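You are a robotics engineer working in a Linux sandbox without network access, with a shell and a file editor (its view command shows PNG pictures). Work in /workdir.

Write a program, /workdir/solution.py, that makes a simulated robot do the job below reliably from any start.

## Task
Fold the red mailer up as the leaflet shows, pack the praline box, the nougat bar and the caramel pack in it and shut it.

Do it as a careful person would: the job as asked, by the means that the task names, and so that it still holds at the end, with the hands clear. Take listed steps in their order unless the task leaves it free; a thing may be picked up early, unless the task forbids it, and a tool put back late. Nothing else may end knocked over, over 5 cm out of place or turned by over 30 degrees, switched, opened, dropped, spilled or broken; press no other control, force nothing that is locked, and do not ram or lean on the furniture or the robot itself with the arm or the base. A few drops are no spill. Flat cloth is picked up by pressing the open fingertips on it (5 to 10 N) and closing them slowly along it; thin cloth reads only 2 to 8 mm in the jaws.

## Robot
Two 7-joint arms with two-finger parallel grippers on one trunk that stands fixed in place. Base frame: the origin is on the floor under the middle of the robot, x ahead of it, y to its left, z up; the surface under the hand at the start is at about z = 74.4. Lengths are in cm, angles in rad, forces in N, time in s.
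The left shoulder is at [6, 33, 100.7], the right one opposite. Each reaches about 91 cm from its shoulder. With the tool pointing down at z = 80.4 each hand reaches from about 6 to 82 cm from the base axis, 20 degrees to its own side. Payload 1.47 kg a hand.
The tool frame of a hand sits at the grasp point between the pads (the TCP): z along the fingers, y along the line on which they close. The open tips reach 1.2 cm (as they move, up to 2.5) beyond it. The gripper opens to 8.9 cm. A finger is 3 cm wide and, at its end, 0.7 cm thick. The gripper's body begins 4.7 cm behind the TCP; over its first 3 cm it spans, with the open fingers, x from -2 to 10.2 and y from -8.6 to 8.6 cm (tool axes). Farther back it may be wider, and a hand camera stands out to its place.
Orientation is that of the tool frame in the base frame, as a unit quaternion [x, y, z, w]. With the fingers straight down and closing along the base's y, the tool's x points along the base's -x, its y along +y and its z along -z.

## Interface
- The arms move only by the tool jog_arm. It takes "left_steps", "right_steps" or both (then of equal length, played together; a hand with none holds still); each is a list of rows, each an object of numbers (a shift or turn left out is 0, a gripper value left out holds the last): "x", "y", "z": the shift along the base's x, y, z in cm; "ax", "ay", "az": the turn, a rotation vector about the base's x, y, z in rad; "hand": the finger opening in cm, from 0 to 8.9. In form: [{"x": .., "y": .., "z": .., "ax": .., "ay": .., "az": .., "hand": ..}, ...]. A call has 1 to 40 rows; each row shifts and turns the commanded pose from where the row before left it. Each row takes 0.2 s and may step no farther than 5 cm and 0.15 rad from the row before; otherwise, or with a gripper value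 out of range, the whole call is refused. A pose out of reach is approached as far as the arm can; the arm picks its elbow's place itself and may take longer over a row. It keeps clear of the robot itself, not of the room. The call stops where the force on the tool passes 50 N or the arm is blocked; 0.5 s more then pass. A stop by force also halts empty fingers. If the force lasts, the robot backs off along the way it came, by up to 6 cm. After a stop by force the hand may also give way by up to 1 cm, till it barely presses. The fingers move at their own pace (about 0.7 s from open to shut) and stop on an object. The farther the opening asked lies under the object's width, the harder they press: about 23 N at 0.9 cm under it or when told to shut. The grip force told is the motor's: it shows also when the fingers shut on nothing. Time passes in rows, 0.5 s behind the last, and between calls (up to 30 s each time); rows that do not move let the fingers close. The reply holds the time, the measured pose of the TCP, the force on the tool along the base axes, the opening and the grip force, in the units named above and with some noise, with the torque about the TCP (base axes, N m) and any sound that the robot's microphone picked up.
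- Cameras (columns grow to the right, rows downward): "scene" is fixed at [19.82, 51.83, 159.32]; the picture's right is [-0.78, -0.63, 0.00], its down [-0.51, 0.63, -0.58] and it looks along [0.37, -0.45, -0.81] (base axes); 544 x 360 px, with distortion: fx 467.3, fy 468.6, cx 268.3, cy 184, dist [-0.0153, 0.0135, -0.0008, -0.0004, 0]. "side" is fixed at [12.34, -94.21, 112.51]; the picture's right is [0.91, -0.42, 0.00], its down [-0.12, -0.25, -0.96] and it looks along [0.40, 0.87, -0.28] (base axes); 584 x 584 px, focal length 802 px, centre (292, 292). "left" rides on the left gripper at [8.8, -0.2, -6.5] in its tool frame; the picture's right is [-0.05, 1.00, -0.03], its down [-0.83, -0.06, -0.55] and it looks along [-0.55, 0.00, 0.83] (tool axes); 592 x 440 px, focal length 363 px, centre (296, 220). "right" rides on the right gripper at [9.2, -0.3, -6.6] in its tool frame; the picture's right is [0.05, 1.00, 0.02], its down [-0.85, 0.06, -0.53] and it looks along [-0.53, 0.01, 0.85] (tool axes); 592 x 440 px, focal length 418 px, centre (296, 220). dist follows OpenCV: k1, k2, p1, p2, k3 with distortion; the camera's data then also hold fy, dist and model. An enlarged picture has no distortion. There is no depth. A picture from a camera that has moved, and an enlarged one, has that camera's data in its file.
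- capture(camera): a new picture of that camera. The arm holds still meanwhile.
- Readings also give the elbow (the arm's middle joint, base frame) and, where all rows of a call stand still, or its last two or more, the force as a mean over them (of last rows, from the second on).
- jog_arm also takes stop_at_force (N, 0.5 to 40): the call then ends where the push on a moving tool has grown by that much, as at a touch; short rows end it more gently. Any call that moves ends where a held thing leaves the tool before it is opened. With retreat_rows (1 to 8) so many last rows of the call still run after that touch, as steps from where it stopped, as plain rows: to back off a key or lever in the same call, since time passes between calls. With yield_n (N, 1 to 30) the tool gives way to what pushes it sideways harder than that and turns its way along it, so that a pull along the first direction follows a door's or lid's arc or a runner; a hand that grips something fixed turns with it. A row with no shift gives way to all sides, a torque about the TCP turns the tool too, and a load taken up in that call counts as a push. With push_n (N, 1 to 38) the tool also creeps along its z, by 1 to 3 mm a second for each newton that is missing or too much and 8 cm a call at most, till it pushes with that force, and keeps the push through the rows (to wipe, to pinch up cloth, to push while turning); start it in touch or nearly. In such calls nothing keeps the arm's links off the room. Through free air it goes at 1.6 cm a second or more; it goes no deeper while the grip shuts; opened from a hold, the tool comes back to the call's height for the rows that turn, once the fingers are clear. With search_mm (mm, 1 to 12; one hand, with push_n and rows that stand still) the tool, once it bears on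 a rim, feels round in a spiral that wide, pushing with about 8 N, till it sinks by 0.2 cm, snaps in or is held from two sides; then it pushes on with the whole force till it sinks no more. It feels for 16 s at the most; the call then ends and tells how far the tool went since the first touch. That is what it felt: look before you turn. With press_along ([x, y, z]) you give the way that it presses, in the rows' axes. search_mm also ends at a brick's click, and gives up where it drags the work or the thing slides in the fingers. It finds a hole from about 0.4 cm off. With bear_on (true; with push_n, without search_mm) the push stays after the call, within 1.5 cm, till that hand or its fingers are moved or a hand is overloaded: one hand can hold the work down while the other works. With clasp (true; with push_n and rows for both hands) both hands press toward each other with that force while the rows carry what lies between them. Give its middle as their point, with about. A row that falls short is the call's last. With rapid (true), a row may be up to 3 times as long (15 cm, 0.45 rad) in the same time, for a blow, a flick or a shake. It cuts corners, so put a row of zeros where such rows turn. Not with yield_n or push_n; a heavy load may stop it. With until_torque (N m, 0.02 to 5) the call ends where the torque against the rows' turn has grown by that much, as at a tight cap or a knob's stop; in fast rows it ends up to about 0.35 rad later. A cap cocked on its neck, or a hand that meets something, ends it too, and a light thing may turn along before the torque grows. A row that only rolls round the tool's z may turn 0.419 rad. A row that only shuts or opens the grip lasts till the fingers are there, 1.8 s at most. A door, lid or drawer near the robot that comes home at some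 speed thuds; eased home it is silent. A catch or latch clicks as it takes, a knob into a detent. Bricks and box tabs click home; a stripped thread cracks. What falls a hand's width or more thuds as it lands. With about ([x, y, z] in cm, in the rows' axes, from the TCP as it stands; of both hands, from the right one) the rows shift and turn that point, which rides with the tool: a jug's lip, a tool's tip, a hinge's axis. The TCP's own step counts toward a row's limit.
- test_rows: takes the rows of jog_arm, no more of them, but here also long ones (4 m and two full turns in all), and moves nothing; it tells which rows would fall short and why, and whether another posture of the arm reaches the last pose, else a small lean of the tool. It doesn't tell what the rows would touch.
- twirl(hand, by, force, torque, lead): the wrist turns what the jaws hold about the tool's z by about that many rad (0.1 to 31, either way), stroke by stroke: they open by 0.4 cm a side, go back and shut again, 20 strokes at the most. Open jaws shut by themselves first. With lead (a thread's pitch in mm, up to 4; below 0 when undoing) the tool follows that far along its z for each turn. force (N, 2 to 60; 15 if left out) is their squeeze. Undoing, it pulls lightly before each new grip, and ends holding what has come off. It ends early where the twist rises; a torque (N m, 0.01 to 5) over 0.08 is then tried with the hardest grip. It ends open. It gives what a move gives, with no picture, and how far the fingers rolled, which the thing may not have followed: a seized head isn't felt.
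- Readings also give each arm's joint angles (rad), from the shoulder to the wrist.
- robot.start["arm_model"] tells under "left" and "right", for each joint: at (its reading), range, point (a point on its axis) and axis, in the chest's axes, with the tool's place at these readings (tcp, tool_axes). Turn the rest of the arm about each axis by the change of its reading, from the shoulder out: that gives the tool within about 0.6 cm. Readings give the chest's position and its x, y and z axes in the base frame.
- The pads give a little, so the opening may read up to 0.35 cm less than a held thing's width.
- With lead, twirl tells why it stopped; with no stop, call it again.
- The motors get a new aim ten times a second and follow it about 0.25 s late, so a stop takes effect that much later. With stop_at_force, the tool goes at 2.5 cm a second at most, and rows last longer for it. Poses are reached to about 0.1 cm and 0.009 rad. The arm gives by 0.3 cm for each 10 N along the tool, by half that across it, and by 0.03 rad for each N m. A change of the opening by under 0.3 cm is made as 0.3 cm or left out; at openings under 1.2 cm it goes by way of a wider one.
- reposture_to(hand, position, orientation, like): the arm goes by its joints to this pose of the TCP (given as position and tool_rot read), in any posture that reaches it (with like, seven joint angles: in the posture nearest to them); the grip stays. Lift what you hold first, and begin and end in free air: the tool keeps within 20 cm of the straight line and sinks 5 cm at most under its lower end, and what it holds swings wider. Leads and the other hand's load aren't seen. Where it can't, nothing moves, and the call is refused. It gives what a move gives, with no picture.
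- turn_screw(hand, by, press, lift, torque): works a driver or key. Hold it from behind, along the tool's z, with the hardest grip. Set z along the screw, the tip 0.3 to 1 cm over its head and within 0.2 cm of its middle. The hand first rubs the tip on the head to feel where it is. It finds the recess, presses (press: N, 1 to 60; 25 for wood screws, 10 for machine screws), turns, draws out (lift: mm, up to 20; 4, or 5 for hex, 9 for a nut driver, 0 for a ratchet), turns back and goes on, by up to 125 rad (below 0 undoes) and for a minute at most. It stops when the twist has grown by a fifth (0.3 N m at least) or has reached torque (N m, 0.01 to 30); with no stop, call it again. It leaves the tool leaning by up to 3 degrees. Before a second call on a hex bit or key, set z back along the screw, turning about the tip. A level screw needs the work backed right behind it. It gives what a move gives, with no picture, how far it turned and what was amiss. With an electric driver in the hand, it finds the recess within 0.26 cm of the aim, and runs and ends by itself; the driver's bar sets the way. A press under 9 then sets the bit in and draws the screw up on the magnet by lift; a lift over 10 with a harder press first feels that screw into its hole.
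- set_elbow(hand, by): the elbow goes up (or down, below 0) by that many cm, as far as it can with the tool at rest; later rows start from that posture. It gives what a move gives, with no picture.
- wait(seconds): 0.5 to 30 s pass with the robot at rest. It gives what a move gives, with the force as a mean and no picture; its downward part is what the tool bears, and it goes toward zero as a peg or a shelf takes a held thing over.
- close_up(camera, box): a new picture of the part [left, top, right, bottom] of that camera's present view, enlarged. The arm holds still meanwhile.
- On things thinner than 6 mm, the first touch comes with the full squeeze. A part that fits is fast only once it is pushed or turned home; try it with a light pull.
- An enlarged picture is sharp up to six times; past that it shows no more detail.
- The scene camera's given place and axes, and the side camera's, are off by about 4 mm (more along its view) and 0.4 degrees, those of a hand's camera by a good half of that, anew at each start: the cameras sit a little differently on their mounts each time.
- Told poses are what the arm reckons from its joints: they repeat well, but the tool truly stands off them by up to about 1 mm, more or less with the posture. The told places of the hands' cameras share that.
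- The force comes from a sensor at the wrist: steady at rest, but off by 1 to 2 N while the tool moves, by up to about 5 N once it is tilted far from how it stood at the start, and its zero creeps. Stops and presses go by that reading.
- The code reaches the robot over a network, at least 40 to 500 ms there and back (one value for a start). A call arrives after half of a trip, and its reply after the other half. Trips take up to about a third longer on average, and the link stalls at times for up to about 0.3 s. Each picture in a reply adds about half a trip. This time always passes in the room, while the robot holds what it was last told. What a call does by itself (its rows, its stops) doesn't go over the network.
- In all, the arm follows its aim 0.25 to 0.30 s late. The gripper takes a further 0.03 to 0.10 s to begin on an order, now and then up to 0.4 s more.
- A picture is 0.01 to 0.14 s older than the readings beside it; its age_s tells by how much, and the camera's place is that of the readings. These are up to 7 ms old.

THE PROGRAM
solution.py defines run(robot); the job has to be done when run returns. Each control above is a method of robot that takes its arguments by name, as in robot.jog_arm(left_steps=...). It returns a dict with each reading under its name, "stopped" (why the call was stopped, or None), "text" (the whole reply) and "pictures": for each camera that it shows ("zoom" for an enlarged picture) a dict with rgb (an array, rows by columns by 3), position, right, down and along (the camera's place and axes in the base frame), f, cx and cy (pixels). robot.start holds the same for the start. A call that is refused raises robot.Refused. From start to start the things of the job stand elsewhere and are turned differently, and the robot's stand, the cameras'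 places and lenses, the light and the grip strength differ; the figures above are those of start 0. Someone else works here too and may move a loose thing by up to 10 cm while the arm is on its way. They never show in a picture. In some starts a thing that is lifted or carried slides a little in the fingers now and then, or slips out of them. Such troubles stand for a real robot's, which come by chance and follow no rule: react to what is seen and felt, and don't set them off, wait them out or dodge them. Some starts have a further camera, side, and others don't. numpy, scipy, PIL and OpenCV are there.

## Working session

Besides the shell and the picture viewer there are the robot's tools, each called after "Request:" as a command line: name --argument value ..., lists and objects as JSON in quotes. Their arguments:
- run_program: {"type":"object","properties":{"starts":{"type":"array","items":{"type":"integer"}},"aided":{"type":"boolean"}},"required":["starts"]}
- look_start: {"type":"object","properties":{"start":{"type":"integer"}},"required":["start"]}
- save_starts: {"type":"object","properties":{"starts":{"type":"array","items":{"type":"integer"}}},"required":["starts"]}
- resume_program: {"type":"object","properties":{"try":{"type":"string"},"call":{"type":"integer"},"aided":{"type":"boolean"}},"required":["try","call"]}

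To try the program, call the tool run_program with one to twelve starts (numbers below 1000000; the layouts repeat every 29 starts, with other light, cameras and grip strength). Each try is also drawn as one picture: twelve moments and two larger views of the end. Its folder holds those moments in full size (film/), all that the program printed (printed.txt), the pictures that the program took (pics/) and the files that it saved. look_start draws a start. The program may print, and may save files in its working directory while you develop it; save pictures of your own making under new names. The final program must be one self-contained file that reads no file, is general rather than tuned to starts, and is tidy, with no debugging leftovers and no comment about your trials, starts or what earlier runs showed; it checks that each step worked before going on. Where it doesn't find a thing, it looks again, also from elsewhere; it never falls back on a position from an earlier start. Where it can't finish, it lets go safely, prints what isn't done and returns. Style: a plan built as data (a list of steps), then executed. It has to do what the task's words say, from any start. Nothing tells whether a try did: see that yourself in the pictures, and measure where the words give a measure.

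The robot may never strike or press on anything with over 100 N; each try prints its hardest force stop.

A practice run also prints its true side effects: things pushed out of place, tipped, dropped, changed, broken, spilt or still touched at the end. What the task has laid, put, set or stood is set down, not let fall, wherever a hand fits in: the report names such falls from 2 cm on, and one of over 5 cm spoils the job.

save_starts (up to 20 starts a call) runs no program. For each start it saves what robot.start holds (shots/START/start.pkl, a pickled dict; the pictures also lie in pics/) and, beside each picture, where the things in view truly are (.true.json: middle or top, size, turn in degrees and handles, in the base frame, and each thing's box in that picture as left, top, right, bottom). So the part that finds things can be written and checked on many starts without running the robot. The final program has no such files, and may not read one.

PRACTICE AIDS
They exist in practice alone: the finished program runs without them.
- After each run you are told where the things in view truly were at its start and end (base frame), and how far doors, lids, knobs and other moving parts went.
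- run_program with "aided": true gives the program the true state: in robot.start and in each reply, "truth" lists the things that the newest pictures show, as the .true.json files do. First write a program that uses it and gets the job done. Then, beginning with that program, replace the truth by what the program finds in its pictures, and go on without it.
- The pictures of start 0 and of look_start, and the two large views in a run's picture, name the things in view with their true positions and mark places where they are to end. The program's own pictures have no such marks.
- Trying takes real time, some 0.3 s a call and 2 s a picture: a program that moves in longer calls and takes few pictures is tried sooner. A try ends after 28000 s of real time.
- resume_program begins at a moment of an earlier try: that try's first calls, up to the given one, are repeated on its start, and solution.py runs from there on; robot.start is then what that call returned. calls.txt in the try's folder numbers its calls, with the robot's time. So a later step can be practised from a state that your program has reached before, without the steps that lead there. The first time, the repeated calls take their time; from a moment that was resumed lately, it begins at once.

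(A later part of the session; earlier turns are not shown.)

View /tmp/m.png

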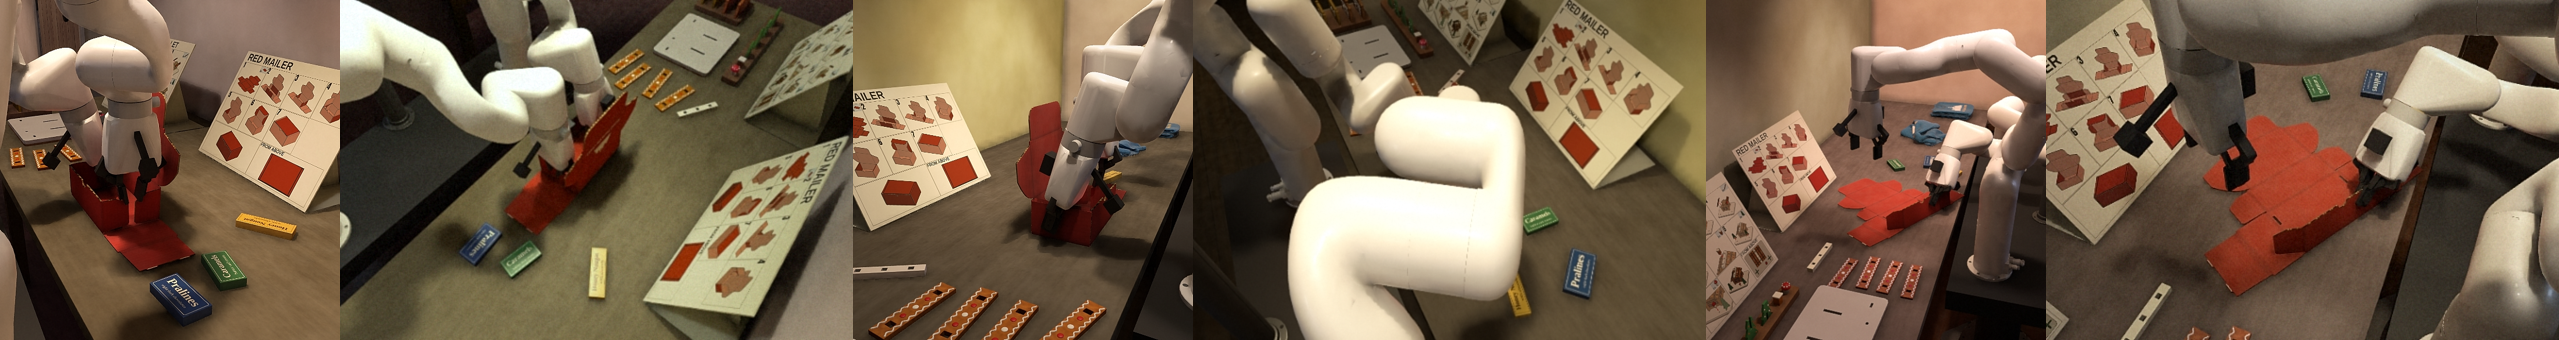

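```bash
cd /workdir && ls dev && wc -l dev/*.py && cat dev/mk && cat dev/core.py
```

```text
core.py
dbg.py
e1.py
e2.py
e3.py
e4.py
e5.py
e6.py
e7.py
ed.py
emu
emu.py
feas.py
fold.py
fold_old.py
geo.py
kin.py
l
lib0.py
mk
mont.py
old
ortho.py
p
plan.py
stub.py
  343 dev/core.py
   33 dev/dbg.py
   28 dev/e1.py
   21 dev/e2.py
   16 dev/e3.py
   14 dev/e4.py
   10 dev/e5.py
   30 dev/e6.py
    5 dev/e7.py
    8 dev/ed.py
   54 dev/emu.py
   38 dev/feas.py
  470 dev/fold.py
  101 dev/fold_old.py
   17 dev/geo.py
   41 dev/kin.py
   80 dev/lib0.py
   14 dev/mont.py
   23 dev/ortho.py
   23 dev/plan.py
   77 dev/stub.py
 1446 total
#!/bin/bash
cd /workdir/dev; cat core.py fold.py plan.py stub.py $1 > ../solution.py
"""Folds the red mailer up, packs the three sweets in it and shuts it.

Places are given in the mailer's frame, in cm and degrees: the origin is on the table under the middle of the
base, u points to the lid, v to the left and w up. A pose is the TCP's place, the tool's axes and the opening.
"""
import itertools
import re
from functools import partial

import cv2
import numpy as np
from scipy import ndimage
from scipy.optimize import least_squares
from scipy.spatial.transform import Rotation as Rot

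U, V, W = np.eye(3)
LEFT, RIGHT = 1, -1
BACK, FRONT = 1, -1
NAME = {LEFT: "left", RIGHT: "right"}
CARD = 0.3
RIM = 7.05
WIDE = 8.6
CRUISE = 31
EASY = 0.3


class Trouble(Exception):
    """A step did not work."""


def require(condition, complaint):
    if not condition:
        raise Trouble(complaint)


# ---------------------------------------------------------------- geometry

def vec(*v):
    return np.array(v, float)


def unit(v):
    return np.asarray(v, float) / np.linalg.norm(v, axis=-1, keepdims=True)


def sin(deg):
    return np.sin(np.radians(deg))


def cos(deg):
    return np.cos(np.radians(deg))


def heading(deg):
    return vec(cos(deg), sin(deg), 0)


def bearing(v):
    return np.degrees(np.arctan2(v[1], v[0]))


def turn(axis, deg):
    return Rot.from_rotvec(unit(axis) * np.radians(deg)).as_matrix()


def on_arc(hinge, out, radius, angle):
    return hinge + radius * (cos(angle) * out + sin(angle) * W)


def swung(pose, hinge, axis, angle):
    """The pose turned about a crease."""
    spin = turn(axis, angle)
    return hinge + spin @ (pose[0] - hinge), spin @ pose[1], pose[2]


def facing(camera, u=0.0, v=0.0):
    """Tool axes with the fingers down and the camera on the given side; the wrist leans by u and v degrees."""
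    x = unit(camera)
    down = np.column_stack([x, np.cross(-W, x), -W])
    if abs(x[0]) > abs(x[1]):
        return turn(U, -v) @ turn(V, u) @ down
    return turn(V, u) @ turn(U, -v) @ down


def leaning(camera, lean):
    """Tool axes with the wrist leaning toward the camera's side."""
    return turn(np.cross(W, camera), lean) @ facing(camera)


def tip_reach(opening):
    """How far the fingertips stand beyond the TCP: the fingers swing on links."""
    return np.sqrt(5.5 ** 2 - (opening / 2 - 0.9) ** 2) - 3.0


def tips_at(point, axes, opening):
    """The pose that puts the point midway between the fingertips there."""
    return np.asarray(point, float) - tip_reach(opening) * axes[:, 2], axes, opening


def pad_offset(axes, opening, side):
    """From the TCP to the end of the pad on the given side, at the height of that finger's lowest corner."""
    corner = 1.25 * abs(axes[2, 0]) + 0.35 * (1 - np.hypot(axes[2, 1], axes[2, 2]))
    return tip_reach(opening) * axes[:, 2] + np.sign(axes[:, 1] @ side) * opening / 2 * axes[:, 1] - corner * W


def pad_at(point, axes, opening, side):
    return np.asarray(point, float) - pad_offset(axes, opening, side), axes, opening


def lifted(pose, height):
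    return vec(*pose[0][:2], max(pose[0][2], height)), *pose[1:]


def backed(pose, distance=5):
    return pose[0] - distance * pose[1][:, 2], *pose[1:]


def spread(path, step):
    """Fills a path in, from after its first pose, so that no two poses are farther apart than a row may go."""
    poses = []
    for (point, axes, _), (goal, tool, opening) in zip(path, path[1:]):
        spin = Rot.from_matrix(tool @ axes.T).as_rotvec()
        n = int(max(np.linalg.norm(goal - point) / step, np.linalg.norm(spin) / 0.145) - 1e-6) + 1
        poses += [(point + t * (goal - point), Rot.from_rotvec(t * spin).as_matrix() @ axes, opening)
                  for t in np.arange(1, n + 1) / n]
    return poses


class Frame:
    """A level frame that stands in the base frame."""

    def __init__(self, origin, yaw):
        self.origin, self.yaw, self.axes = np.array(origin, float), yaw, turn(W, yaw)

    def to_base(self, points):
        return self.origin + np.asarray(points) @ self.axes.T

    def from_base(self, points):
        return (np.asarray(points) - self.origin) @ self.axes

    def poses_to_base(self, poses):
        return [(self.to_base(point), self.axes @ axes, opening) for point, axes, opening in poses]

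    def moved(self, u, v, yaw, w=0.0):
        return Frame(self.to_base((u, v, w)), self.yaw + yaw)


# ---------------------------------------------------------------- the arms

class Chain:
    """An arm's joints, for trying a stroke out from many postures at once."""

    BULK = np.transpose([(0, 0, -8), (0, 0, -24), (7, 0, -8)])

    def __init__(self, model, chest):
        self.rest, self.axes = np.array(model["at"]), np.array(model["axis"])
        self.low, self.high = np.transpose(model["range"])
        self.shoulder = np.add(chest, model["point"][0])
        self.links = np.diff(model["point"] + [model["tcp"]], axis=0)
        self.tool = np.transpose(model["tool_axes"])
        self.cross = np.array([np.cross(np.eye(3), axis) for axis in self.axes])

    def forward(self, q):
        """For each posture: the places of the joints and the TCP, the joints' axes and the tool's axes."""
        angle = (q - self.rest)[..., None, None]
        turns = np.eye(3) + np.sin(angle) * self.cross + (1 - np.cos(angle)) * (self.cross @ self.cross)
        turns = np.stack(list(itertools.accumulate(turns.swapaxes(0, 1), np.matmul)), 1)
        links = np.einsum("njab,jb->nja", turns, self.links)
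        places = self.shoulder + np.cumsum(np.concatenate([0 * links[:, :1], links], 1), 1)
        return places, np.einsum("njab,jb->nja", turns, self.axes), turns[:, -1] @ self.tool

    def solve(self, q, pose, rounds, damping):
        """Brings the postures to the pose by the least motion; also gives the leeway left, in rad."""
        for _ in range(rounds):
            places, axes, tool = self.forward(q)
            miss = np.hstack([pose[0] - places[:, -1], 30 * Rot.from_matrix(pose[1] @ tool.swapaxes(1, 2)).as_rotvec()])
            rates = np.concatenate([np.cross(axes, places[:, -1:] - places[:, :-1]), 30 * axes], 2)
            change = (rates @ np.linalg.solve(rates.swapaxes(1, 2) @ rates + damping * np.eye(6), miss[..., None]))[..., 0]
            q = np.clip(q + change / np.maximum(1, 2.5 * np.abs(change).max(1, keepdims=True)), self.low, self.high)
        places -= self.shoulder
        span = np.linalg.norm(places[:, 4], axis=1)
        hand = places[:, -1:] + (tool @ self.BULK).swapaxes(1, 2)
        hand[..., 2] = np.maximum(hand[..., 2], 0)
        spare = [np.delete(np.minimum(q - self.low, self.high - q), 3, 1).min(1), q[:, 3] - 0.5, (span - 12.8) / 10,
                 (np.linalg.norm(hand, axis=2).min(1) - 12.5) / 10, (places[:, 3, 2] + 5) / 30]
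        return q, np.where(np.linalg.norm(miss, axis=1) < 0.3, np.min(spare, 0), -np.linalg.norm(miss, axis=1) / 30)

    def leeway(self, q, poses):
        """The least leeway that each posture keeps along the poses; a joint that has to race has none."""
        least = np.full(len(q), EASY)
        for pose in poses:
            last, (q, spare) = q, self.solve(q, pose, 4, 0.2)
            least = np.min([least, spare, 0.8 - np.abs(q - last).max(1)], 0)
        return least

    def posture(self, poses):
        """The leeway and the joints of the best posture to begin the poses in; a high elbow is preferred."""
        outward = self.axes[0, 2] * np.radians(bearing(poses[0][0] - self.shoulder))
        seeds = [(outward - swivel, pitch, swivel, 1.7, 0, 1.2, roll) for swivel, pitch, roll
                 in itertools.product(np.linspace(-1.5, 1.5, 7), (-0.7, 0.7), (-2.5, 0, 2.5))]
        q, _ = self.solve(np.array(seeds), poses[0], 25, 4)
        least = self.leeway(q, poses)
        best = np.argmax(least - 0.02 * np.abs(q[:, [2, 4]]).sum(1))
        return least[best], q[best]


class Arms:
    """Both arms, moved by poses in the mailer's frame."""

    def __init__(self, robot, frame):
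        self.robot, self.reply, self.frame = robot, robot.start, frame
        self.aim = {h: self.measured(h) for h in NAME}
        self.chains = {h: Chain(robot.start["arm_model"][NAME[h]], robot.start["chest position"]) for h in NAME}
        self.carrying = False

    def measured(self, h):
        return (np.array(self.reply[NAME[h] + "_position"], float),
                Rot.from_quat(self.reply[NAME[h] + "_tool_rot"]).as_matrix())

    def place(self, h):
        return self.frame.from_base(self.measured(h)[0])

    def width(self, h):
        return self.reply[NAME[h] + "_width"]

    def force(self, h):
        return np.array(self.reply[NAME[h] + "_wrist_force"], float) @ self.frame.axes

    def shoulder(self, h):
        return self.frame.from_base(self.chains[h].shoulder)

    def shifted(self, h, by=(0, 0, 0), opening=None):
        """The pose that was last asked for, shifted."""
        point, axes = self.aim[h]
        return self.frame.from_base(point) + by, self.frame.axes.T @ axes, opening

    def rows(self, h, poses):
        point, axes = self.aim[h]
        rows = []
        for goal, tool, opening in poses:
            change = np.r_[goal - point, Rot.from_matrix(tool @ axes.T).as_rotvec()]
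            rows.append(dict(zip(("x", "y", "z", "ax", "ay", "az"), map(float, change))))
            if opening is not None:
                rows[-1]["hand"] = float(np.clip(opening, 0, 8.9))
            point, axes = goal, tool
        return rows

    def move_both(self, paths, step=3.0, **options):
        """Plays the paths together; tells whether a touch ended them early."""
        while any(paths.values()):
            paths = {h: spread([self.shifted(h), *path], step) for h, path in paths.items() if path}
            count = min(40, max(map(len, paths.values())))
            batch = {h: self.frame.poses_to_base((path + path[-1:] * count)[:count]) for h, path in paths.items()}
            self.reply = self.robot.jog_arm(**{NAME[h] + "_steps": self.rows(h, batch[h]) for h in batch}, **options)
            why, short = self.reply["stopped"], "out of reach" in self.reply["text"]
            for h in batch:
                self.aim[h] = self.measured(h) if why or short or "push_n" in options else batch[h][-1][:2]
                require(why or not short or np.linalg.norm(self.aim[h][0] - batch[h][-1][0]) < 0.6,
                        "a pose is out of reach")
            if why and "left the tool" in why and not self.carrying:
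                count = int(re.search(r"row (\d+)", why).group(1)) - 1
            elif why:
                require("as much as was asked" in why, why)
                return True
            paths = {h: path[count:] for h, path in paths.items()}
        return False

    def move(self, h, path, step=3.0, **options):
        return self.move_both({h: path}, step, **options)

    def touch(self, h, by, force=3.0, step=0.1):
        """Creeps by that shift till the hand meets something; tells whether it did."""
        return self.move(h, [self.shifted(h, by)], step, stop_at_force=force)

    def grip(self, h, opening):
        self.move(h, [self.shifted(h, opening=opening)] * 2)
        return self.width(h)

    def bear_down(self, h, force):
        """Keeps pressing straight down, with the sideways strain taken out."""
        press = dict(push_n=force, bear_on=True, press_along=[0, 0, -1])
        idle = self.force(h)
        self.move(h, [self.shifted(h)] * 3, **press)
        strain = (self.force(h) - idle) * (1, 1, 0)
        self.move(h, [self.shifted(h, strain / 15)] * 3, **press)

    def wait(self, seconds):
        self.reply = self.robot.wait(seconds=seconds)

    def aloft(self, h, pose):
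        """The pose lifted clear of everything, and drawn in where the arm would not reach that far."""
        point, axes, opening = lifted(pose, CRUISE)
        while True:
            wrist = (point - self.shoulder(h)) @ axes - 24.7 * W
            if np.hypot(wrist[2], np.hypot(*wrist[:2]) - 7.6) < 62.5:
                return point, axes, opening
            point = point - 0.3 * heading(bearing(point - self.shoulder(h)))

    def way_down(self, h, pose):
        return [self.aloft(h, pose)] + [lifted(pose, max(pose[0][2] + 3, 11)), pose] * int(pose[0][2] < CRUISE)

    def posture(self, h, stroke):
        path = self.way_down(h, stroke[0]) + list(stroke[1:]) + self.way_down(h, stroke[-1])[1::-1]
        return self.chains[h].posture(self.frame.poses_to_base(path[:1] + spread(path, 6)))

    def leeway(self, strokes, floor=-np.inf):
        """The least leeway in any of these (hand, stroke) pairs; it is not worked out below the floor."""
        least = EASY
        for h, stroke in strokes:
            if least > floor:
                least = min(least, self.posture(h, stroke)[0])
        return least

    def easiest(self, ways, strokes):
        """The first way whose strokes leave the joints enough leeway, or else the one that leaves the most."""
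        best, most = None, -np.inf
        for way in ways:
            if most < EASY and (leeway := self.leeway(strokes(way), most)) > most:
                best, most = way, leeway
        st(self, 'way %.2f %s' % (most, best))
        return best

    def rise(self, h):
        if self.shifted(h)[0][2] < CRUISE - 0.5:
            self.move(h, self.way_down(h, self.shifted(h))[1::-1], 4.5)

    def descend(self, h, pose):
        require(not self.move(h, [pose], 1, stop_at_force=10), "something is in the hand's way")

    def travel(self, h, *stroke):
        """Crosses over to the start of a stroke, in a posture that suits all of it, and feels its way down."""
        self.rise(h)
        leeway, joints = self.posture(h, stroke)
        above, *down = self.way_down(h, stroke[0])
        point, axes, _ = self.frame.poses_to_base([above])[0]
        self.reply = self.robot.reposture_to(hand=NAME[h], position=point.tolist(), like=joints.tolist(),
                                             orientation=Rot.from_matrix(axes).as_quat().tolist())
        self.aim[h] = self.measured(h) if self.reply["stopped"] else (point, axes)
        require(not self.reply["stopped"], self.reply["stopped"])
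        if leeway < EASY: st(self, 'tight %s %.2f' % (NAME[h], leeway))
        self.move(h, down[:1] or [above], 4.5)
        if down:
            self.descend(h, down[1])
```

```bash
cd /workdir && cat dev/fold.py
```

```text
# ---------------------------------------------------------------- standing by and holding

def standby(h):
    """Beside the mailer, with its near side in the camera's view."""
    return vec(-2, 22 * h, CRUISE), facing(h * V), WIDE


def hover(job, h, point, height):
    """Brings that hand's camera to where it looks straight down on the point."""
    def pose(roll):
        axes = leaning(heading(bearing(point - job.shoulder(h)) + roll), -32)
        return vec(*point[:2], height) - axes @ (9, 0, -6.5), axes, WIDE

    job.travel(h, pose(job.easiest((0, -45 * h, -90 * h, -120 * h, 90 * h), lambda roll: [(h, [pose(roll)])])))


def let_go(job, h, opening):
    job.grip(h, opening)
    job.move(h, [backed(job.shifted(h))])


def park(job, h):
    if job.holds.pop(h, None) is hold_wall:
        let_go(job, h, 3)
    if np.linalg.norm(job.place(h) - job.aloft(h, standby(h))[0]) > 2:
        job.travel(h, standby(h))


def press_on(job, h, point, lean, opening, force):
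    job.travel(h, tips_at(point + 1.3 * W, facing(h * V, v=lean * h), opening))
    require(job.touch(h, -2.1 * W, step=0.15), "there is no card under the holding hand")
    job.bear_down(h, force)


def hold_base(job, h):
    press_on(job, h, vec(0, 3 * h, CARD), 20, 5, 26)


def hold_floor(job, h):
    press_on(job, h, vec(0, 0.5 * h, CARD), 20, 0, 26)


def hold_rim(job, h):
    press_on(job, h, vec(-1.6, 10.05 * h, RIM), 22, 5, 26)


def hold_wall(job, h):
    """Pinches a finished side wall, which also keeps the box from turning."""
    job.travel(h, tips_at((-2.2, 8.94 * h, 5.2), facing(-U, u=-10), 4.4))
    require(0.6 < job.grip(h, 0) < 1.5, "the side wall is not between the fingers")


def hold(job, h, how):
    """Pins the mailer with one hand, and has the other look where it now lies."""
    park(job, -h)
    for _ in range(3):
        if job.holds.get(h) is not how:
            if job.holds.get(h) is hold_wall:
                park(job, h)
            job.holds[h] = how
            how(job, h)
        if job.look(-h) < 1.5:
            return
        park(job, h)
    raise Trouble("the mailer does not stay in its place")


# ---------------------------------------------------------------- finding and placing the blank

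def find_blank(job):
    hover(job, RIGHT, vec(0, -38, 0), 55)
    for spot in ((0, 6), (12, 12), (-8, 0), (10, -6)):
        hover(job, LEFT, vec(*spot, 0), 55)
        if job.spot_blank(LEFT):
            break
    else:
        raise Trouble("the flat mailer is not to be seen")
    views = []
    for h in NAME:
        hover(job, h, vec(6, 4 * h, 0), 42)
        views.append(job.view(h))
        park(job, h)
        views.append(job.view(h))
    job.calibrate(views)


def farthest_strokes(job, frame):
    """The strokes that ask most of the arms, were the blank to lie there."""
    strokes = [(RIGHT, [(3 * W, leaning(-U, 12), 0)])]
    for h in NAME:
        strokes += [(h, ear_stroke(h, BACK)), (h, ear_stroke(h, FRONT)), (h, wing_stroke(h)),
                    (h, flap_stroke(h, 16.92 * h * V, 6.73, side_lift(h)[0]))]
    there = Frame(job.frame.from_base(frame.origin), frame.yaw - job.frame.yaw)
    return [(h, there.poses_to_base(stroke)) for h, stroke in strokes]


def other_places(frame):
    """Places for the blank within the depth of table that it takes up now, the nearest first."""
    def extent(place):
        points = place.to_base(OUTLINE)
        return points[:, 0].min(), points[:, 0].max(), points[:, 1].max()

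    near, far, left = extent(frame)
    places = []
    for share, x, y in itertools.product((1, 0.75, 0.5, 0.25, 0), (0, 0.5, 1), (0, 2, 4, 7)):
        low, high, side = extent(Frame((0, 0, 0), share * frame.yaw))
        origin = (1 - x) * (near - low) + x * (far + 1 - high), left - side - y, frame.origin[2]
        places.append(Frame(origin, share * frame.yaw))
    return sorted(places, key=lambda place: np.linalg.norm(place.origin - frame.origin) + abs(place.yaw - frame.yaw) / 3)


def slide_blank(job):
    """Slides the blank, with a hand on each side flap, if the arms cannot do every fold where it lies."""
    hold(job, RIGHT, hold_base)
    if job.leeway(farthest_strokes(job, job.frame)) > 0.1:
        return
    goal = job.easiest(other_places(job.frame), partial(farthest_strokes, job))
    park(job, RIGHT)
    shift, angle = job.frame.from_base(goal.origin), goal.yaw - job.frame.yaw
    shares = np.linspace(0, 1, int(np.linalg.norm(shift) + abs(angle) / 4) * 2 + 3)

    def slid(pose):
        return [Frame(t * shift, t * angle).poses_to_base([pose])[0] for t in shares]

    for h in NAME:
        job.travel(h, *slid(tips_at((0, 13 * h, 1.4), facing(h * V, v=10 * h), 5)))
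        require(job.touch(h, -2 * W), "there is no card under the hand")
    job.move_both({h: slid(job.shifted(h, -0.35 * W)) for h in NAME})
    job.move_both({h: [job.shifted(h, 3 * W)] for h in NAME}, 1)
    job.frame = goal


# ---------------------------------------------------------------- getting a flat flap between the fingers

def lift_edge(job, h, hinge, length, push):
    """Raises a flap that lies flat, by the friction of one pad on its cut edge, and goes round that edge."""
    axes, out = facing(U, v=6 * h), h * V

    def at(radius, angle=0.0, up=0.0):
        return pad_at(on_arc(hinge, out, radius, angle) + up * W, axes, WIDE, out)

    job.descend(h, at(length - 1.4, up=0.9))
    idle = job.force(h)
    require(job.touch(h, -1.6 * W, step=0.07), "there is no flap under the finger")
    level = (job.place(h) + pad_offset(axes, WIDE, out))[2] + (job.force(h) - idle)[2] / 23
    hinge = hinge + (level - CARD) * W
    job.move(h, [at(length - 1.4, up=0.6), at(length + 0.6, up=0.6), at(length + 0.6), at(length + 0.6)], 1)
    st(job, 'level %.2f' % level, h, idle=idle)
    hinge = hinge + max(0, (job.force(h) - idle)[2] - 0.4) / 23 * W
    bite = 0.2
    for _ in range(4):
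        job.move(h, [at(length - bite)], 0.3)
        felt = (job.force(h) - idle) @ out
        st(job, 'bite %.2f' % bite, h, idle=idle)
        if felt > push - 0.7:
            break
        bite += (push + 0.3 - felt) / 14
    job.move(h, [at(length - bite + 0.3 * bite * sin(t), t) for t in (0.5, 1, 2, 4, 7, 10, *range(15, 71, 5))], 0.7)
    st(job, 'top', h, idle=idle)
    job.move(h, [at(length + 1.0, t) for t in np.linspace(70, 15, 5)], 1.5)


def flap_grip(h, hinge, radius, lean):
    """The pinch on a flap that stands at 65 degrees."""
    return tips_at(on_arc(hinge + CARD / 2 * W, h * V, radius, 65), facing(U, lean, 25 * h), 0)


def flap_stroke(h, hinge, length, lift):
    """The key poses of raising a flap and then lifting by it."""
    return [pad_at(hinge + (length + out) * h * V + up * W, facing(U, v=lean * h), WIDE, h * V)
            for out, up, lean in ((-1.4, 7, 6), (0.6, 0, 6), (2, 0.5, 25))] + lift + [backed(lift[-1])]


def take_flap(job, h, hinge, length, push, lift):
    """Raises a flat flap on that hand's side and pinches it, ready for the lift."""
    axes, out, grasp = facing(U, v=25 * h), h * V, lift[0]
    across = grasp[1][:, 1] * np.sign(grasp[1][:, 1] @ out)
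    stroke = flap_stroke(h, hinge, length, lift)
    job.travel(h, *stroke)
    for extra in (0, 1.5, 3, 0):
        lift_edge(job, h, hinge, length, push + extra)
        job.move(h, [pad_at(on_arc(hinge + CARD / 2 * W, out, length, t) + 1.3 * axes[:, 2], axes, 4, out)
                     for t in np.linspace(16.5, 63.5, 8)], 1)
        job.move(h, [(grasp[0] - (g - CARD) / 2 * across, grasp[1], g) for g in (4, 3.3, 2.6, 1.9, 1.3)], 0.6)
        job.move(h, [grasp] * 4)
        st(job, 'taken', h)
        if has_card(job, h):
            return
        job.move(h, [job.shifted(h, 5 * W), stroke[0]], 1.5)
    raise Trouble("the flap does not come off the table")


def has_card(job, h):
    return 0.12 < job.width(h) < 0.8


# ---------------------------------------------------------------- front and back wall

def ear_hinge(h, end):
    return vec(9.5 * end, 9.0 * h, 0)


def with_wall(pose, end, angle):
    return swung(pose, vec(5.9 * end, 0, CARD / 2), -end * V, angle)


def wall_grip(h, end, slant, angle, opening=0):
    """A pinch on the front wall's top or on the back wall's flat ear, with that wall at the angle."""
    point = vec(5.9 * end, (4 if end == FRONT else 12.4) * h, 4.0)
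    return with_wall((*tips_at(point, facing(h * V, v=slant * h), 0)[:2], opening), end, angle - 90)


def wall_ways(end):
    """The ways to raise a wall: which hand lifts it and leans how far, how high, and how the other hand slants."""
    leans, slants = ((25, 15, 35, 45), (10, 25, 39, 0)) if end == FRONT else ((15, 25, 35), (39,))
    return [way for way in itertools.product(NAME, leans, (60, 70, 80, 90), slants) if way[2] - way[1] <= 45]


def wall_lift(end, h, lean, top):
    grasp = flap_grip(h, ear_hinge(h, end), 1.8, lean * end)
    return [with_wall(grasp, end, t) for t in range(0, top + 1, 5)]


def wall_strokes(end, h, lean, top, slant):
    first, bent, last = (wall_grip(-h, end, slant, angle, 3) for angle in (top, 133, 80))
    return [(h, flap_stroke(h, ear_hinge(h, end), 5.45, wall_lift(end, h, lean, top)[::2])),
            (-h, [backed(first, 6), first, bent, last, backed(last)])]


def raise_wall(job, end):
    """One hand lifts the wall by an ear; the other takes it over and bends it well past upright, so that it stays."""
    h, lean, top, slant = way = job.easiest(wall_ways(end), lambda way: wall_strokes(end, *way))
    lift, takeover = wall_lift(end, h, lean, top), dict(wall_strokes(end, *way))[-h]
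    hold(job, -h, hold_base)
    take_flap(job, h, ear_hinge(h, end), 5.45, 5, lift)
    job.raised.add(("wall", end))
    job.move(h, lift, 1)
    st(job, 'up', h)
    require(has_card(job, h), "the ear slid out of the fingers")
    del job.holds[-h]
    job.travel(-h, *takeover)
    job.move(-h, [takeover[1]], 1)
    job.grip(-h, 0)
    st(job, 'both', -h, h)
    require(has_card(job, -h), "the wall is not between the fingers")
    let_go(job, h, 5)
    park(job, h)
    job.move(-h, [wall_grip(-h, end, slant, t) for t in np.linspace(top, 133, 14)])
    st(job, 'over', -h)
    job.wait(12)
    job.move(-h, [wall_grip(-h, end, slant, t) for t in np.linspace(133, 80, 10)])
    require(has_card(job, -h), "the wall slid out of the fingers")
    let_go(job, -h, 3)


# ---------------------------------------------------------------- ears and wings

def behind_flap(h, end, hinge, radius, angle, axes):
    """The shut fingers against the back of a flap that turns about an upright crease."""
    along = cos(angle) * h * V - sin(angle) * end * U
    push = -sin(angle) * h * V - cos(angle) * end * U
    bulk = 1.6 * abs(axes[:, 0] @ push) + 0.7 * abs(axes[:, 1] @ push) + CARD / 2
    return tips_at(hinge + radius * along - bulk * push, axes, 0)


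def ear_pose(h, end, angle, wide=0):
    leans = ((10, -15, -25), (30, 27, 20)) if end == BACK else ((6, 10, 15), (3, 10, 20))
    u, v = (np.interp(angle, (0, 60, 155), lean) for lean in leans)
    hinge = vec(6.1 * end, 9.0 * h, np.interp(angle, (0, 45), (2.8, 2.4)) + wide / 4)
    return behind_flap(h, end, hinge, np.interp(angle, (0, 45), (5, 4.2)) + wide, angle, facing(h * V, u, v * h))


def wing_pose(h, angle, wide=0):
    axes = facing(h * V, np.interp(angle, (0, 60, 155), (5, -5, -28)), 18 * h)
    return behind_flap(h, BACK, vec(5.9, 8.2 * h, 12.3), 4.6 + wide, angle, axes)


def sweep_stroke(pose_at, first, last):
    """From beside a flap round behind it, along with it, and back till it no longer follows."""
    arc = [pose_at(t) for t in np.linspace(first, last, 22)]
    return [pose_at(first + 5, 4)] + arc + [(pose_at(t)[0], arc[-1][1], 0) for t in np.linspace(last, 70, 8)]


def ear_stroke(h, end):
    return sweep_stroke(partial(ear_pose, h, end), -20 if end == BACK else -32, 168)


def wing_stroke(h):
    return sweep_stroke(partial(wing_pose, h), -18, 182)


def sweep(job, h, stroke):
    """Sweeps a flap round, holds it so that the crease sets, and checks that it was there, pushing back."""
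    job.travel(h, *stroke)
    job.move(h, stroke[1:2])
    require(not job.move(h, stroke[1:-8], 1, stop_at_force=15), "the flap is caught")
    job.wait(11)
    pushed = job.force(h)
    st(job, 'swept', h)
    job.move(h, stroke[-8:], 1.5)
    job.wait(1)
    st(job, 'spring %.2f' % np.linalg.norm(pushed - job.force(h)), h, idle=pushed)


def fold_ear(job, h, end):
    hold(job, -h, hold_base)
    sweep(job, h, ear_stroke(h, end))


def fold_wing(job, h):
    hold(job, -h, hold_wall)
    sweep(job, h, wing_stroke(h))


# ---------------------------------------------------------------- side walls

def side_lift(h):
    fold = vec(0, 16.92 * h, CARD / 2)
    grasp = flap_grip(h, fold * V, 3.4, 0)

    def at(angle):
        point, axes, _ = swung(grasp, fold, h * U, 0.4 * angle)
        return point - fold + on_arc(vec(0, 9.3 * h, CARD / 2), h * V, 7.55, angle), axes, 0

    return [at(t) for t in np.linspace(0, 88, 19)], [at(t) for t in np.linspace(88, 55, 6)]


def raise_side(job, h, how):
    """Creases both of a side's folds, with the inner wall as the handle."""
    lift, relax = side_lift(h)
    hold(job, -h, how)
    take_flap(job, h, 16.92 * h * V, 6.73, 7, lift + relax)
    job.raised.add(("side", h))
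    job.move(h, lift, 1)
    st(job, '88', h)
    job.wait(10)
    job.move(h, relax, 1)
    require(has_card(job, h), "the side wall slid out of the fingers")
    let_go(job, h, 5)


def hold_ears(job, h):
    """Stands the fingertips on the top edges of a side's two ears and draws both long walls upright by them."""
    job.travel(h, tips_at((0.2, 9.55 * h, 9), turn(W, 7 * h) @ facing(h * V, v=2 * h), 8.9))
    require(job.touch(h, -3 * W, 4), "the ears are not under the fingers")
    press = dict(push_n=6, bear_on=True, press_along=[0, 0, -1])
    job.move(h, [job.shifted(h)] * 3, **press)
    for opening in (7.5, 6, 4.5, 3.4):
        job.move(h, [job.shifted(h, vec(-0.06, -0.06 * h, 0), opening)] * 3, **press)
        st(job, 'drawn %.2f' % (job.place(h)[2] - tip_reach(job.width(h))), h)
    require(job.place(h)[2] > 6.7, "the fingers slid off the ears")


def roll_side(job, h, how):
    """Rolls the inner wall over the ears with one finger, the other backing the outer wall, and presses it home."""
    axes, out = facing(-U, u=-18), h * V
    fold = vec(2.0, 9.1 * h, 7.65)

    def at(t):
        point = fold + 4.8 * (cos(t) * W - sin(t) * out) + CARD / 2 * (cos(t) * out + sin(t) * W)
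        point += np.interp(t, (70, 110, 180), (0.65, 0, -0.5)) * out
        return pad_at(point, axes, 6 if t < 90 else np.interp(t, (90, 115), (10.6, 9.5)) - point @ out, -out)

    job.holds[-h] = how
    how(job, -h)
    roll = [at(t) for t in np.linspace(30, 180, 26)]
    job.travel(h, pad_at((2.0, 19.5 * h, 10.5), axes, 6, -out), *roll[::5])
    job.move(h, roll, 1)
    st(job, 'rolled', h)
    job.grip(h, 1.0)
    for rock, force, rows in ((0, 16, 8), (5, 12, 4), (0, 28, 4), (2, 28, 4), (2, 28, 4), (0, 35, 4), (0, 38, 6),
                              (-4, 38, 6)):
        pose = swung(job.shifted(h), vec(0, 8.94 * h, 4), h * U, rock)
        job.move(h, [pose] * rows, push_n=force, press_along=[0, 0, -1])
        st(job, 'press %.2f' % job.place(h)[2], h)
        clicked = "click" in job.reply["text"]
        if clicked:
            break
    u, _, w = job.shifted(h)[0]
    job.move(h, [(vec(u, 8.94 * h, w + 1), axes, 3 if clicked else 6)], 0.5)
    job.move(h, [job.shifted(h, 8 * W)])
    require(clicked, "the tabs did not click home")


# ---------------------------------------------------------------- packing

def pack(job, sweet, along, u, leans):
    """Lays one of the sweets on the pile in the box, lengthwise along the given way."""
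    h = RIGHT
    park(job, -h)
    park(job, h)
    job.look(h)
    centre, axis, length, width = find_sweet(job, h, sweet)

    def stroke(way):
        lean, sign, turning, longer = way
        camera = sign * axis
        grasp = tips_at(centre + (0.5 + 1.25 * abs(sin(lean))) * W, leaning(camera, lean), width)[0]
        angle = (bearing(along) - bearing(camera) + 180) % 360 - 180
        angle -= longer * 360 * np.sign(angle)
        clear = vec(grasp[0] if turning is None else turning, np.clip(grasp[1], -40, -29), 6.5)
        place = vec(u, 0, job.pile) + turn(W, angle) @ (grasp - centre)
        return ([(point, leaning(camera, lean), None) for point in (grasp, vec(*grasp[:2], 6.5))]
                + [(clear, turn(W, t) @ leaning(camera, lean), None) for t in np.linspace(0, angle, 4)]
                + [(point, leaning(along, lean), None) for point in
                   (vec(place[0], -23, 6.5), vec(place[0], -19, 11.5), vec(*place[:2], 11.5), place)])

    axis = axis * np.sign(axis @ centre)
    ways = [(lean, sign, turning, longer) for turning, lean, longer, sign
            in itertools.product((None, 8, 18), leans, (0, 1), (1, -1))]
    pick, *carry, over, put = path = stroke(job.easiest(ways, lambda way: [(h, stroke(way))]))
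    job.travel(h, (*pick[:2], width + 1.8), *path[1:])
    held = job.grip(h, width - 0.5)
    st(job, 'picked', h)
    require(abs(held - width) < 0.4, "it is not between the fingers")
    job.carrying = True
    job.move(h, carry)
    job.view(h)
    job.move(h, [over])
    job.descend(h, (put[0] + 0.8 * W, *put[1:]))
    require(job.touch(h, -1.6 * W, 2), "it does not come to rest")
    st(job, 'laid %.2f' % (job.place(h)[2] - put[0][2]), h)
    job.carrying = False
    job.pile += job.place(h)[2] - put[0][2] + 1.65
    job.grip(h, width + 0.7)
    job.move(h, [job.shifted(h, 9 * W)], 1.5)
    job.view(h)


# ---------------------------------------------------------------- the lid

def shut_lid(job, h):
    """Lays the lid down, bends the tuck over the front wall, lifts it over the rim and lets it slide down behind."""
    hold(job, -h, hold_rim)
    crease = vec(5.9, 0, RIM)

    def finger(u, _, w):
        return tips_at((u - 1.4, 2.8 * h, w), facing(U, -10, np.interp(w, (9, 20), (10, 35)) * h), 0)

    def on_lid(angle):
        return tips_at(on_arc(crease, U, 7, 90 + angle) + vec(0.7, -4.5 * h, 0.65), facing(-h * V, v=-25 * h), 0)

    arc = [finger(*on_arc(crease + vec(2.8, 0, 0.4), U, *at)) for at in np.linspace((15.5, 85), (16.3, 140), 12)]
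    arc += [finger(-6.5, 0, 15.5), finger(-8.2, 0, 9)]
    bend = [finger(u, 0, w) for u, w in ((-9.2, 5), (-9.0, 2.0), (-7.4, 2.6), (-7.2, 7.9), (-4.7, 7.9))]
    job.travel(h, finger(11, 0, 26), arc[0], *arc[-3:], *bend)
    job.move(h, [finger(11, 0, 22.5)])
    require(not job.move(h, arc, 1.5, stop_at_force=6), "a wing catches on the rim")
    st(job, 'down', h)
    for pose in bend:
        require(not job.move(h, [pose], 0.5, stop_at_force=25), "the tuck does not bend")
        st(job, 'bend', h)
    require(job.touch(h, -1.5 * W), "the front wall is not under the finger")
    job.bear_down(h, 15)
    st(job, 'horn', h)
    del job.holds[-h]
    job.travel(-h, on_lid(35), on_lid(90))
    job.move(-h, [on_lid(t) for t in np.linspace(35, 66, 8)], 0.5, stop_at_force=8)
    st(job, 'in', -h)
    job.move(h, [job.shifted(h, vec(0, 0, 1.2)), job.shifted(h, vec(-3, 0, 3))], 0.5)
    park(job, h)
    require(not job.move(-h, [on_lid(t) for t in np.linspace(66, 86, 6)], 0.5, stop_at_force=12), "the lid sticks")
    job.touch(-h, -0.9 * W, 6)
    st(job, 'home %.2f' % (job.place(-h)[2] - on_lid(90)[0][2]), -h)
    job.wait(10)
    park(job, -h)
    job.look(h)
    job.look(-h)
```

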